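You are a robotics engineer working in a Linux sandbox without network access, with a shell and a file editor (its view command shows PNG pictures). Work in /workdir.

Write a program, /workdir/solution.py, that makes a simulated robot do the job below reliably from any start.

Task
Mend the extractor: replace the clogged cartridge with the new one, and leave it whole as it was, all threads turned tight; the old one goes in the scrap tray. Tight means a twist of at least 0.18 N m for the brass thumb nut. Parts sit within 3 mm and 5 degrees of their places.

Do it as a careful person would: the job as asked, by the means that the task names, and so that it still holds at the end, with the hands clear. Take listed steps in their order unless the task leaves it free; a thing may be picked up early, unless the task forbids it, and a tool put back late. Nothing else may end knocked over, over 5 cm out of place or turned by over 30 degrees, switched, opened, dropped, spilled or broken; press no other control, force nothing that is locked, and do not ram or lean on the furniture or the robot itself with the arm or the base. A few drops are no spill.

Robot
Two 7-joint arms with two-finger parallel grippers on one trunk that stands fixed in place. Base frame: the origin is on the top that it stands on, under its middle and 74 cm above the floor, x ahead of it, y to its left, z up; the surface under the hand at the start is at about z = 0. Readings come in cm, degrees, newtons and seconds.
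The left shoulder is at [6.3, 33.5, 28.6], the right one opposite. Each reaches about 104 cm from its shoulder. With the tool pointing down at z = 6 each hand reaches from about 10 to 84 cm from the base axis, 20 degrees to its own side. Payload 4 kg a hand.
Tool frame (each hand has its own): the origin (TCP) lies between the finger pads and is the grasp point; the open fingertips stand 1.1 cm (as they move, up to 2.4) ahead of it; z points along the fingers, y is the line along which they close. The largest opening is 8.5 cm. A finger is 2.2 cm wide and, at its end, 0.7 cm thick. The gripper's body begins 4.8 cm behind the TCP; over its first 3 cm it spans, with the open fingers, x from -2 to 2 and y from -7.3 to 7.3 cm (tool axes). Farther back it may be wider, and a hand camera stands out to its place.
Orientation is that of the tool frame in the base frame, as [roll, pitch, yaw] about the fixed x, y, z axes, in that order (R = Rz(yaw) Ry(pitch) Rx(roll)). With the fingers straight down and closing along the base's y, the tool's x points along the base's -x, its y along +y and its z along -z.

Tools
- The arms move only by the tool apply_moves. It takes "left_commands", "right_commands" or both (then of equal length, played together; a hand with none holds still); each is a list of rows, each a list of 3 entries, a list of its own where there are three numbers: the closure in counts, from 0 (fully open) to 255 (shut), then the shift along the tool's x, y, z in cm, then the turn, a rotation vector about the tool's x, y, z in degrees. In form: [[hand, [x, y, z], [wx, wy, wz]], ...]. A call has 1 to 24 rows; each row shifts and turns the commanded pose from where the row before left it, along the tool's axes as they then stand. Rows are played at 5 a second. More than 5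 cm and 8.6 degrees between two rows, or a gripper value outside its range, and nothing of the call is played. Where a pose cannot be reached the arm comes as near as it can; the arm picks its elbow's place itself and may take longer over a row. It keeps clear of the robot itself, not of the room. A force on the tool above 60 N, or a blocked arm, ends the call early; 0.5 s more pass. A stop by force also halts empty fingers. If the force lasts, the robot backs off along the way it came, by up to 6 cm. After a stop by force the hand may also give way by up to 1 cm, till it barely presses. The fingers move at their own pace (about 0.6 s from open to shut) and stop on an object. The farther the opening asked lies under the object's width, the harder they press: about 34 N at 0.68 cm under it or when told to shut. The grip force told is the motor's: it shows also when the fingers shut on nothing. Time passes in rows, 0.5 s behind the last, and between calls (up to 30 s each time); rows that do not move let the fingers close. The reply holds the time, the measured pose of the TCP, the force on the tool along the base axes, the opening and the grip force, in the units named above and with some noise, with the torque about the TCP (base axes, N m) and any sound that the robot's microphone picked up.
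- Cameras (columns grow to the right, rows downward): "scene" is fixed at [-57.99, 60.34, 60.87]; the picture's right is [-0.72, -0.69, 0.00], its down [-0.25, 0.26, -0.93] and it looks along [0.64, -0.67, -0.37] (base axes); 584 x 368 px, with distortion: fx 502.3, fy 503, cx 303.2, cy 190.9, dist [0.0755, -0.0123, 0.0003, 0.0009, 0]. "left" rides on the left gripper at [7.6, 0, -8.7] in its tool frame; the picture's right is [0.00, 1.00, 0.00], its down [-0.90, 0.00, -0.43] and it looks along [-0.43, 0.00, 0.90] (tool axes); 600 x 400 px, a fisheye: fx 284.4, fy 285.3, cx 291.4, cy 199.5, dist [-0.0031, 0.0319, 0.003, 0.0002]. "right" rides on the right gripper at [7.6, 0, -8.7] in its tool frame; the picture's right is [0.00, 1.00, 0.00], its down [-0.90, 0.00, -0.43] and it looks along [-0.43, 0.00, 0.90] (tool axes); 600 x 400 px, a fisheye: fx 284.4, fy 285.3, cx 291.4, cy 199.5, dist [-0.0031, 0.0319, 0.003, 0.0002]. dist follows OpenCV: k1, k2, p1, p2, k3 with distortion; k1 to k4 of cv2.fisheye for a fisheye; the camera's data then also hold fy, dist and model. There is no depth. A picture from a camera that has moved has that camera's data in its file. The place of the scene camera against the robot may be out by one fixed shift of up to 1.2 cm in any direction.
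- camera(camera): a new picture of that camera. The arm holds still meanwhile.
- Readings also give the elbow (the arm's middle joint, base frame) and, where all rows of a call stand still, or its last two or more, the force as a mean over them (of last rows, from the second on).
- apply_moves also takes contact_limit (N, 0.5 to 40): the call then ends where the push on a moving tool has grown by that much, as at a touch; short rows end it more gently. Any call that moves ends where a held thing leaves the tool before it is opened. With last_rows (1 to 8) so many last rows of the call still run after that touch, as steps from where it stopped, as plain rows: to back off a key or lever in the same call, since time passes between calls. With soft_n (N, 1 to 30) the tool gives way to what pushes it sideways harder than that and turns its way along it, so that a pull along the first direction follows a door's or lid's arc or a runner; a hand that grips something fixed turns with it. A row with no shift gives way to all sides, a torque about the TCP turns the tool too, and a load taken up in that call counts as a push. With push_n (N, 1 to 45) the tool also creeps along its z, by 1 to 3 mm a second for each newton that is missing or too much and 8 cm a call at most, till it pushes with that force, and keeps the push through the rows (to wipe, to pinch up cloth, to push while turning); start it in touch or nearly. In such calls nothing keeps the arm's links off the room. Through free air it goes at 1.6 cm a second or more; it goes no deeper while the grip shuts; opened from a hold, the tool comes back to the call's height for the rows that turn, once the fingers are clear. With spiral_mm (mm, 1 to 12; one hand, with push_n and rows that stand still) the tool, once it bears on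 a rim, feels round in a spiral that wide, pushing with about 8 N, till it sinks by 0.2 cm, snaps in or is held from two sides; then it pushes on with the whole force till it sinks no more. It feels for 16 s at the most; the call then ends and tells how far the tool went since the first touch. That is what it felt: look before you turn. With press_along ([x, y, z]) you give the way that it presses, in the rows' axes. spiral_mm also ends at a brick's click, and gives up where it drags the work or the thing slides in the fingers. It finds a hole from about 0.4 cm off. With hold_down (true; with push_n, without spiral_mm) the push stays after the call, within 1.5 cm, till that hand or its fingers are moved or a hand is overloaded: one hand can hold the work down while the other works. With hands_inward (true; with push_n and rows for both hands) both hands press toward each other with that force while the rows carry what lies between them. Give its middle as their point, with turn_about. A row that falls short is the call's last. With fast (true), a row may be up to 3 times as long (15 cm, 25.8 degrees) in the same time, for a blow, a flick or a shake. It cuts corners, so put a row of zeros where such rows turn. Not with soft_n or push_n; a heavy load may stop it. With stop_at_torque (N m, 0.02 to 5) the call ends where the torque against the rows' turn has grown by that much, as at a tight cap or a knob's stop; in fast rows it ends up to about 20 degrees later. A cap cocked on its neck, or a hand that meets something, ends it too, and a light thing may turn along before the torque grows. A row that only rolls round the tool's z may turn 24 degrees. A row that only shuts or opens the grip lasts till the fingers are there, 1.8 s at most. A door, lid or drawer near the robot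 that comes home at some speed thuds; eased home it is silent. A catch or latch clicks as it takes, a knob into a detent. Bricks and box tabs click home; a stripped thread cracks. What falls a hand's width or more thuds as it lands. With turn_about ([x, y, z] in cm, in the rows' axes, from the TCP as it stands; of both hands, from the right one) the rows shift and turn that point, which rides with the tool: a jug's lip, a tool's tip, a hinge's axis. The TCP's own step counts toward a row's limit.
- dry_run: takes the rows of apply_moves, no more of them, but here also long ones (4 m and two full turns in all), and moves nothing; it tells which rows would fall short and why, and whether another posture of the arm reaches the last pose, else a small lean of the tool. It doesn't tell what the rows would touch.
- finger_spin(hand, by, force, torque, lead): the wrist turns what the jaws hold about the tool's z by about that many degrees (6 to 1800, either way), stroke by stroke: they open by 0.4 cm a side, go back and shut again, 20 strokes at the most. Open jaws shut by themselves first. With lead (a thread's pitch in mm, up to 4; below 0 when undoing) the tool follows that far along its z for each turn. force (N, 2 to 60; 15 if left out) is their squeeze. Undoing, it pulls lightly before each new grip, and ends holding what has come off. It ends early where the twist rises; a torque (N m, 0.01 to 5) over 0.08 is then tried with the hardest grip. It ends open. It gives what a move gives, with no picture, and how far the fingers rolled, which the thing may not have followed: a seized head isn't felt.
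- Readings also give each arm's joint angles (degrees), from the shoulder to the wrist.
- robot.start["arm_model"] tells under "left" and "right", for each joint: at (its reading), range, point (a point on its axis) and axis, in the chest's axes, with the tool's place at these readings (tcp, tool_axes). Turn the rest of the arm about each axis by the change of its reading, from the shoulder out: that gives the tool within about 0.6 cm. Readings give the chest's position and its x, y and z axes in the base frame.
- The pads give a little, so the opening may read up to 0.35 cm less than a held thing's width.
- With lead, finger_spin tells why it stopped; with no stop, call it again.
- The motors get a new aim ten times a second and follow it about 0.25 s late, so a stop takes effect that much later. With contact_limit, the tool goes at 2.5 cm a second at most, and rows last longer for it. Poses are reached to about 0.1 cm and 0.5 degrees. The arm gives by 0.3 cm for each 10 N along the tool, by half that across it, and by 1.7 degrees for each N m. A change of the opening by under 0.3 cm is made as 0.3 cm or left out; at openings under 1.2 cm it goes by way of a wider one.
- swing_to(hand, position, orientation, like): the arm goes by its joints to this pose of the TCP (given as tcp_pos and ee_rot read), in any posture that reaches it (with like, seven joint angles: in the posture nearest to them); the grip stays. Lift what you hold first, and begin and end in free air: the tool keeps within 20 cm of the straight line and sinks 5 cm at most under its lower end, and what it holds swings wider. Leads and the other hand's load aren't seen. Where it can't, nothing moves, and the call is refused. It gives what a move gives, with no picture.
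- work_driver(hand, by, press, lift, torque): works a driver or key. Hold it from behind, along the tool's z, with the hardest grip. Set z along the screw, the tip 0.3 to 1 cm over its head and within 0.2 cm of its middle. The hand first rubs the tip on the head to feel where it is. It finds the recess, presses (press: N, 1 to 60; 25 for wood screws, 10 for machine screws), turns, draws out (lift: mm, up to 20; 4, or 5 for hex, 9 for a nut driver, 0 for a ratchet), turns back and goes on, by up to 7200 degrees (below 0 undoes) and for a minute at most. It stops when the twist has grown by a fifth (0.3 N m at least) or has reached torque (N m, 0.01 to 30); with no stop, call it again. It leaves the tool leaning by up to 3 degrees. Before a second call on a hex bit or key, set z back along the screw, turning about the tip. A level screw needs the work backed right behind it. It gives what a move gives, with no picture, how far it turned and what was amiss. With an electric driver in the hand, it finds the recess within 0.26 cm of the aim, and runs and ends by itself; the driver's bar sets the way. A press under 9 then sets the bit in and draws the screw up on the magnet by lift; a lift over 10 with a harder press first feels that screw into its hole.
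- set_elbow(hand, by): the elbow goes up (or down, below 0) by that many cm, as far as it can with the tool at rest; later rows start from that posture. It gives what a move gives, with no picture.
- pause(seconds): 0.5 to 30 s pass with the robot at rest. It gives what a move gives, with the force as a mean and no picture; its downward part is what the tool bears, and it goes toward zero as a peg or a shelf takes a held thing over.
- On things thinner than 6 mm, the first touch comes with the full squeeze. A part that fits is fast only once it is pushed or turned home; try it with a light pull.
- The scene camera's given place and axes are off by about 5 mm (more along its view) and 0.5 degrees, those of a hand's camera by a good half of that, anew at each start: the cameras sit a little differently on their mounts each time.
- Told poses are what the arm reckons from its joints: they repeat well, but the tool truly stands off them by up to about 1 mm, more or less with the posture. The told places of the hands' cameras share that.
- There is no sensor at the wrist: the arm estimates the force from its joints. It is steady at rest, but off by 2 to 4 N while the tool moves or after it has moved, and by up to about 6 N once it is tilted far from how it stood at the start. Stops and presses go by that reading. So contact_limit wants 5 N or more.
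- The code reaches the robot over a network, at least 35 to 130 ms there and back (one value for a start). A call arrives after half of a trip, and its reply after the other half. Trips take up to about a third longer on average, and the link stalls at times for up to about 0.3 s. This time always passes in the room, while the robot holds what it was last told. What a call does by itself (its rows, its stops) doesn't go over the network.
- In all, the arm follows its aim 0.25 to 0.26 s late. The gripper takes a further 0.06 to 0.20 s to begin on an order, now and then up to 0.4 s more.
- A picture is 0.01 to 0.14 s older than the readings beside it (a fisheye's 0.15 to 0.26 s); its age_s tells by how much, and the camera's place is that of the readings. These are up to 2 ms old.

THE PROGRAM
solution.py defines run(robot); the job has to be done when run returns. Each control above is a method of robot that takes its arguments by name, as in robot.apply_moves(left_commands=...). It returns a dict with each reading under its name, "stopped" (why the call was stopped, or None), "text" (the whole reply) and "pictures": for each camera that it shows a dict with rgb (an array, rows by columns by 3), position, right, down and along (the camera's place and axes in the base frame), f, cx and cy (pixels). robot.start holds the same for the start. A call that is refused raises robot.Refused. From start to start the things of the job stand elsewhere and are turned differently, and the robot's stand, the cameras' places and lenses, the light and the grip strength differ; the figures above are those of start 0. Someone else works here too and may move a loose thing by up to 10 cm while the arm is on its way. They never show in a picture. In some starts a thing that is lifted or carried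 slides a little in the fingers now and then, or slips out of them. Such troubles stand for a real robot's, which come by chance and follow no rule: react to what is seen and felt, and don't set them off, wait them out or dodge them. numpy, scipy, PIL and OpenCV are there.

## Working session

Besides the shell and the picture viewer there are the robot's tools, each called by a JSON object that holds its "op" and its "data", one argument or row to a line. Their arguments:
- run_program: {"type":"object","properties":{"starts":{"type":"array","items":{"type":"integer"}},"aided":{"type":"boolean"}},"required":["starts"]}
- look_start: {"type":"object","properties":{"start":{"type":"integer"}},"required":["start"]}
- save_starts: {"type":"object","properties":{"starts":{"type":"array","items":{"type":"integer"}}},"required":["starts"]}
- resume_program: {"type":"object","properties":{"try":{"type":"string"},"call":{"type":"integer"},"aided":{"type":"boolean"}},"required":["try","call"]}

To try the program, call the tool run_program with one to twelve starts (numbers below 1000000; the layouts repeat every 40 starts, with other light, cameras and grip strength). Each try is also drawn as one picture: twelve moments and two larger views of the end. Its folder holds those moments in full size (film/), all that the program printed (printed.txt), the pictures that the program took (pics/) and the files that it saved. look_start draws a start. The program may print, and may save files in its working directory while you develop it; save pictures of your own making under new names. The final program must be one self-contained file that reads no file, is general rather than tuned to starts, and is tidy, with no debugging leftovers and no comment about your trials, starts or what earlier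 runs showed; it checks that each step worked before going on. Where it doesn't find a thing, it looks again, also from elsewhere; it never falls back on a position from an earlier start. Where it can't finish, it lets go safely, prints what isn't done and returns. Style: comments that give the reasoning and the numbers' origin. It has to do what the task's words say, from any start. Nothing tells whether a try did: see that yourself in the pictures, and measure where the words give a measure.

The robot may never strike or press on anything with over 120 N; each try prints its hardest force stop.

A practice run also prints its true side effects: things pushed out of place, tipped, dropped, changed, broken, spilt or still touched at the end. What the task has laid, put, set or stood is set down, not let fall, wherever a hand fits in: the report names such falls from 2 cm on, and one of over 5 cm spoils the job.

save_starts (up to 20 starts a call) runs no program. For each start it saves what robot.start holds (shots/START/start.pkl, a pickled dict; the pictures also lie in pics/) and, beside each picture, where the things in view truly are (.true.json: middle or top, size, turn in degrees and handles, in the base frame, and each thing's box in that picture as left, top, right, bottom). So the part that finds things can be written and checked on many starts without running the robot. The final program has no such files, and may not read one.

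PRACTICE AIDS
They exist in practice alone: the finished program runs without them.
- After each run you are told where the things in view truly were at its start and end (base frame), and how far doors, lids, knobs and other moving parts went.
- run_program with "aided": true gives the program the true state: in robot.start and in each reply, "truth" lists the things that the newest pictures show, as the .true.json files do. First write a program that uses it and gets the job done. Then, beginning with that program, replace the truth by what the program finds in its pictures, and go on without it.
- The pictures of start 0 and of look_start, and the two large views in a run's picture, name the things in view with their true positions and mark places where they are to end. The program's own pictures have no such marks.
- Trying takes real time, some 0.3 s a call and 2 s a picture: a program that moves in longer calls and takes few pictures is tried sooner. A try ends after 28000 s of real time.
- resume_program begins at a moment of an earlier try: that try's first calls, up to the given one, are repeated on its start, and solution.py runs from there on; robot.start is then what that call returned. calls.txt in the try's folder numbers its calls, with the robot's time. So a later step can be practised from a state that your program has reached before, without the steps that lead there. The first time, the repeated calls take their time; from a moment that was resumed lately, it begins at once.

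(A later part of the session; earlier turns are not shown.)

View /workdir/dev/m1.png

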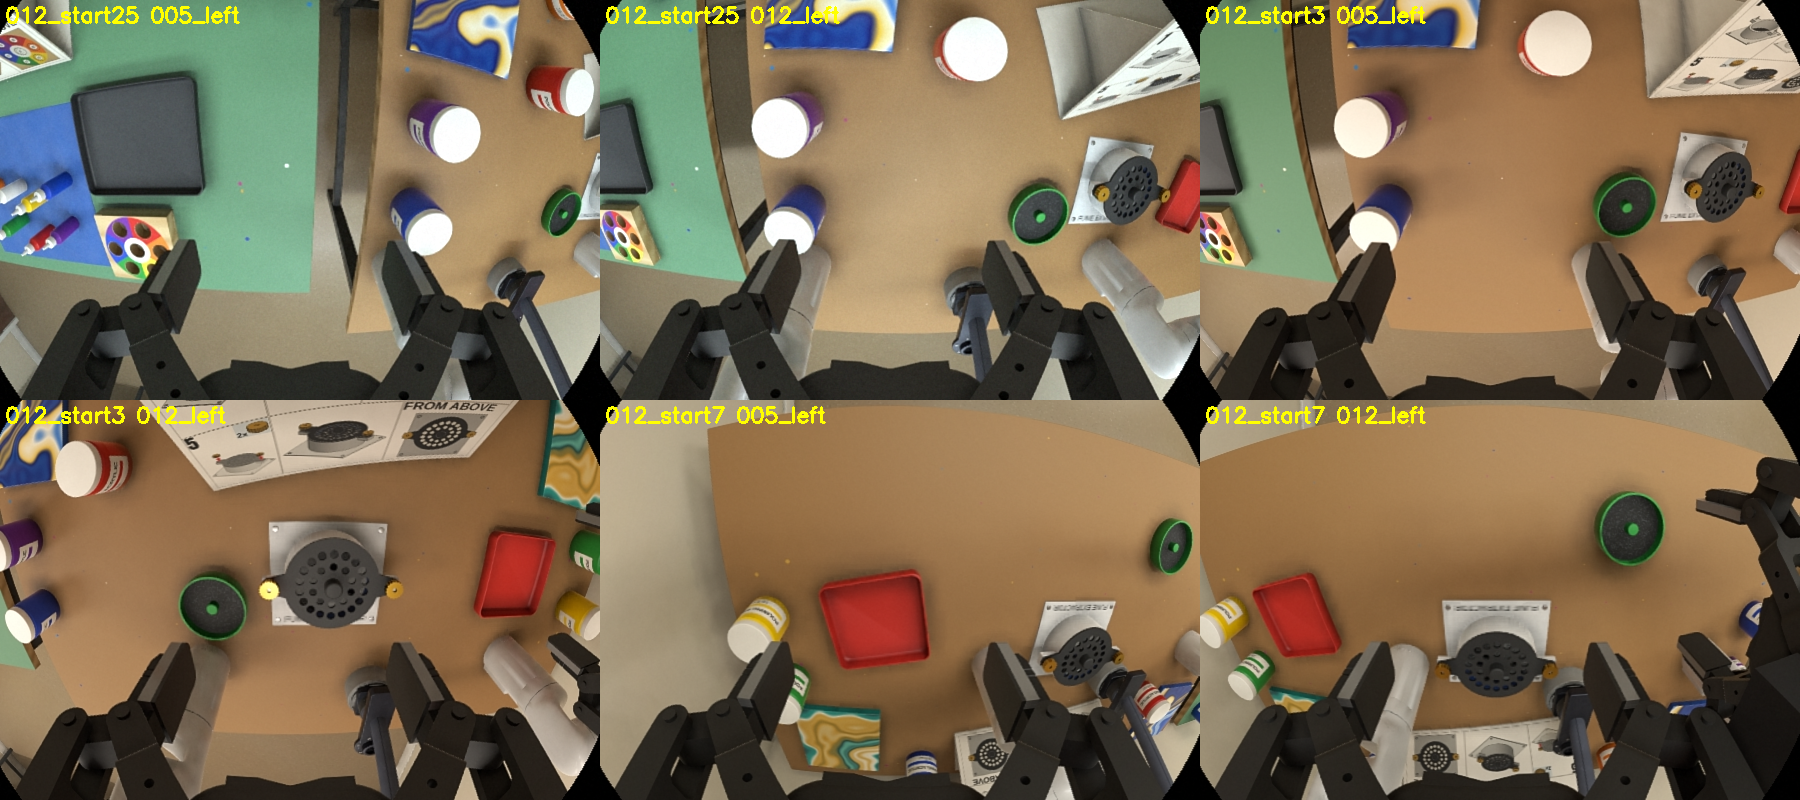

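```bash
cd /workdir && ls && ls dev runs && cat dev/lib0.py dev/geo.py dev/kin.py dev/mont.py
```

```text
dev
pics
runs
shots
solution.py
start0
dev:
e1.py
e2.py
e3.py
e4.py
e5.py
e6.py
e7.py
e8.py
geo.py
kin.py
layouts.py
lib0.py
m1.png
m2.png
mont.py
r1.py

runs:
002_start1
004_start0
005_start0
006_start0
007_start0
008_start0
009_start0
010_start0
011_start17
012_start12
012_start25
012_start3
012_start7
import numpy as np, cv2, time
from scipy.spatial.transform import Rotation as Rot

def down(yaw):
    return Rot.from_euler('xyz',[180,0,yaw],degrees=True).as_matrix()

class Bot:
    def __init__(s,robot):
        s.r=robot; s.last=robot.start; s.grip={'left':0,'right':0}
    def pose(s,h):
        return np.array(s.last[h+'_tcp_pos'],float), Rot.from_euler('xyz',s.last[h+'_ee_rot'],degrees=True).as_matrix()
    def call(s,name,**k):
        r=getattr(s.r,name)(**k)
        if 'left_tcp_pos' in r: s.last=r
        return r
    def rows(s,h,p0,R0,p1,R1,step=4.0,ang=8.0):
        rv=Rot.from_matrix(R0.T@R1).as_rotvec(degrees=True)
        n=int(max(1,np.ceil(np.linalg.norm(p1-p0)/step),np.ceil(np.linalg.norm(rv)/ang)))
        out=[];R=R0
        for i in range(n):
            out.append([s.grip[h],(R.T@(p1-p0)/n).tolist(),(rv/n).tolist()])
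            R=R@Rot.from_rotvec(rv/n,degrees=True).as_matrix()
        return out
    def go(s,h,p,R=None,step=4.0,**k):
        p0,R0=s.pose(h)
        if R is None: R=R0
        rows=s.rows(h,p0,R0,np.array(p,float),R,step)
        while rows:
            r=s.call('apply_moves',**{h+'_commands':rows[:24]},**k); rows=rows[24:]
            if r['stopped']: break
        if r['stopped'] or k: s.show(h,'go')
        return r
    def setgrip(s,h,g):
        s.grip[h]=g
        r=s.call('apply_moves',**{h+'_commands':[[g,[0,0,0],[0,0,0]]]})
        s.show(h,'grip %d'%g)
        return r
    def show(s,h,tag=''):
        r=s.last
        print(tag,'t',r['time'],r[h+'_tcp_pos'],r[h+'_ee_rot'],'F',r[h+'_ft_force'],'w',r[h+'_gripper_width'],r[h+'_grasp_force'],(r['stopped'] or '')[:90])
def tr(r,names=('nut','grille','prefilter','cartridge')):
    print('    T',' | '.join('%s %s y%s t%s'%(t['name'][:9],t.get('centre'),t.get('yaw'),t.get('tilt')) for t in r.get('truth',[]) if any(n in t['name'] for n in names)))
def extra(r):
    return [l for l in r['text'].split('\n') if not l.startswith(('left_','right_','chest','time'))]

def T(r,name): return [t for t in r['truth'] if name in t['name'] and 'centre' in t]
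import numpy as np,cv2,json
from scipy.spatial.transform import Rotation as Rot
def load(f):
    c=json.load(open(f[:-4]+'.json'))
    for k in ['position','right','down','along','dist']: c[k]=np.array(c[k],float)
    c['rgb']=cv2.imread(f)[:,:,::-1].copy(); return c
def project(c,P,d=np.zeros(6)):
    R=np.array([c['right'],c['down'],c['along']])
    X=(P-c['position'])@R.T
    X=(X-d[:3])@Rot.from_rotvec(d[3:],degrees=True).as_matrix()
    r=np.hypot(X[...,0],X[...,1])+1e-9; th=np.arctan2(r,X[...,2]); k=c['dist']; t2=th*th
    td=th*(1+t2*(k[0]+t2*(k[1]+t2*(k[2]+t2*k[3]))))
    return np.stack([c['f']*td*X[...,0]/r+c['cx'],c['fy']*td*X[...,1]/r+c['cy']],-1)
def rect(c,ctr,z,half,ppc,d=np.zeros(6),grid=True):
    a=np.arange(-half*ppc,half*ppc+1)/ppc
    Y,X=np.meshgrid(ctr[1]+a,ctr[0]+a)
    uv=project(c,np.stack([X,Y,0*X+z],-1),d).astype(np.float32)
    im=cv2.remap(c['rgb'],uv[...,0],uv[...,1],cv2.INTER_CUBIC)[:,:,::-1].copy()
    if grid:
        for i in range(-int(half),int(half)+1):
            for j in range(-int(half),int(half)+1):
                cv2.circle(im,(int((i+half)*ppc),int((j+half)*ppc)),1,(0,0,255) if i%5==0 or j%5==0 else (0,255,0),-1)
    return im
def ray(c,u,v):
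    K=np.array([[c['f'],0,c['cx']],[0,c['fy'],c['cy']],[0,0,1]]); p=np.array([[[u,v]]],float)
    if c['model']=='fisheye':
        x,y=(u-c['cx'])/c['f'],(v-c['cy'])/c['fy']; td=np.hypot(x,y); th=td;k=c['dist']
        for i in range(9): t2=th*th; th=td/(1+t2*(k[0]+t2*(k[1]+t2*(k[2]+t2*k[3]))))
        d=np.array([x/td*np.sin(th),y/td*np.sin(th),np.cos(th)])
    else: d=np.r_[cv2.undistortPoints(p,K,c['dist'])[0,0],1]
    return d@np.array([c['right'],c['down'],c['along']])
def hit(c,u,v,z):
    d=ray(c,u,v); return c['position']+d*(z-c['position'][2])/d[2]
import numpy as np,pickle,json
from scipy.spatial.transform import Rotation as Rot
from scipy.optimize import least_squares
def rotm(a,t):
    K=np.array([[0,-a[2],a[1]],[a[2],0,-a[0]],[-a[1],a[0],0]])
    return np.eye(3)+np.sin(t)*K+(1-np.cos(t))*K@K
class Arm:
    def __init__(s,st,h):
        m=st['arm_model'][h]
        s.q0=np.array(m['at']); s.lim=np.array(m['range']); c=np.array(st['chest position'])
        s.P=np.array(m['point'])+c; s.A=np.array(m['axis']); s.A/=np.linalg.norm(s.A,axis=1)[:,None]
        s.tcp=np.array(m['tcp'])+c; s.R0=np.array(m['tool_axes']).T
    def fk(s,q):
        R=np.eye(3);t=np.zeros(3);pts=[];ax=[]
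        for i in range(7):
            pts.append(R@s.P[i]+t); ax.append(R@s.A[i])
            Ri=rotm(s.A[i],np.radians(q[i]-s.q0[i]))
            t=t+R@(s.P[i]-Ri@s.P[i]); R=R@Ri
        return R@s.tcp+t,R@s.R0,np.array(pts),np.array(ax)
def down(yaw): return Rot.from_euler('xyz',[180,0,yaw],degrees=True).as_matrix()
def truth(s):
    T={}
    for c in ['scene','left','right']:
        for t in json.load(open(f'shots/{s}/pics/000_{c}.true.json'))['things']:
            if 'centre' in t: T[(t['name'],tuple(t['centre']))]=t
    return list(T.values())
if __name__=='__main__':
    st=pickle.load(open('shots/0/start.pkl','rb'))
    a=Arm(st,'right')
    p,R,pts,ax=a.fk([27.2, 18.8, 37.6, 141.8, -26.6, 25.7, -146.8]); print(p,Rot.from_matrix(R).as_euler('xyz',True))
    p,R,pts,ax=a.fk([-56.2, 49.1, -85.0, 138.9, 63.1, 58.0, 107.3]); print(p,Rot.from_matrix(R).as_euler('xyz',True))
    p,R,pts,ax=a.fk([0]*7); print(p,R.round(3),pts.round(2),ax.round(3))
    a=Arm(st,'left');p,R,pts,ax=a.fk([0]*7); print(p,R.round(3),pts.round(2),ax.round(3))
    # inner and outer reach with the tool down
    a=Arm(st,'right')
    for z in [2.5,4,6,8.8,12,16,20,25,30]:
        out=[]
        for r0 in [10,90]:
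          best=[]
          for q3 in [-120,-90,-45,0,45,90,120]:
            def f(q):
                p,R,_,_=a.fk(q)
                return np.r_[(p[2]-z)*30,R[:2,2]*3000,(p[1]+33)*30,(p[0]-6-r0)*0.1,(q[2]-q3)*0.1]
            q0=np.array([q3*.6,50,q3,130 if r0==10 else 30,-q3*.6,60,0.])
            o=least_squares(f,q0,bounds=a.lim.T); best.append(round(a.fk(o.x)[0][0]-6,1))
          out.append(best)
        print(z,[list(map(float,b)) for b in out])
    for s in range(40):
        T=truth(s); o=[]
        for t in T:
            if any(n in t['name'] for n in ['nut','grille','tray','new']):
                c=np.array(t['centre'][:2]); o.append('%s %.0f/%.0f'%(t['name'].split()[-1][:4],np.linalg.norm(c-[6,33]),np.linalg.norm(c-[6,-33])))
        print(s,' '.join(o))
import sys,cv2,numpy as np
def mont(ims,cols,out,scale=1.0,labels=None):
    h=max(i.shape[0] for i in ims); w=max(i.shape[1] for i in ims)
    rows=(len(ims)+cols-1)//cols
    M=np.zeros((rows*h,cols*w,3),np.uint8)
    for k,i in enumerate(ims):
        i=i.copy()
        if labels: cv2.putText(i,str(labels[k]),(5,22),0,0.7,(0,255,255),2)
        M[k//cols*h:k//cols*h+i.shape[0],k%cols*w:k%cols*w+i.shape[1]]=i
    M=cv2.resize(M,None,fx=scale,fy=scale,interpolation=cv2.INTER_AREA if scale<1 else cv2.INTER_CUBIC)
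    cv2.imwrite(out,M)
if __name__=='__main__':
    out,cols,scale=sys.argv[1],int(sys.argv[2]),float(sys.argv[3])
    fs=sys.argv[4:]
    mont([cv2.imread(f) for f in fs],cols,out,scale,[f.split('/')[1][:12]+' '+f.split('/')[-1][:-4] for f in fs])
```

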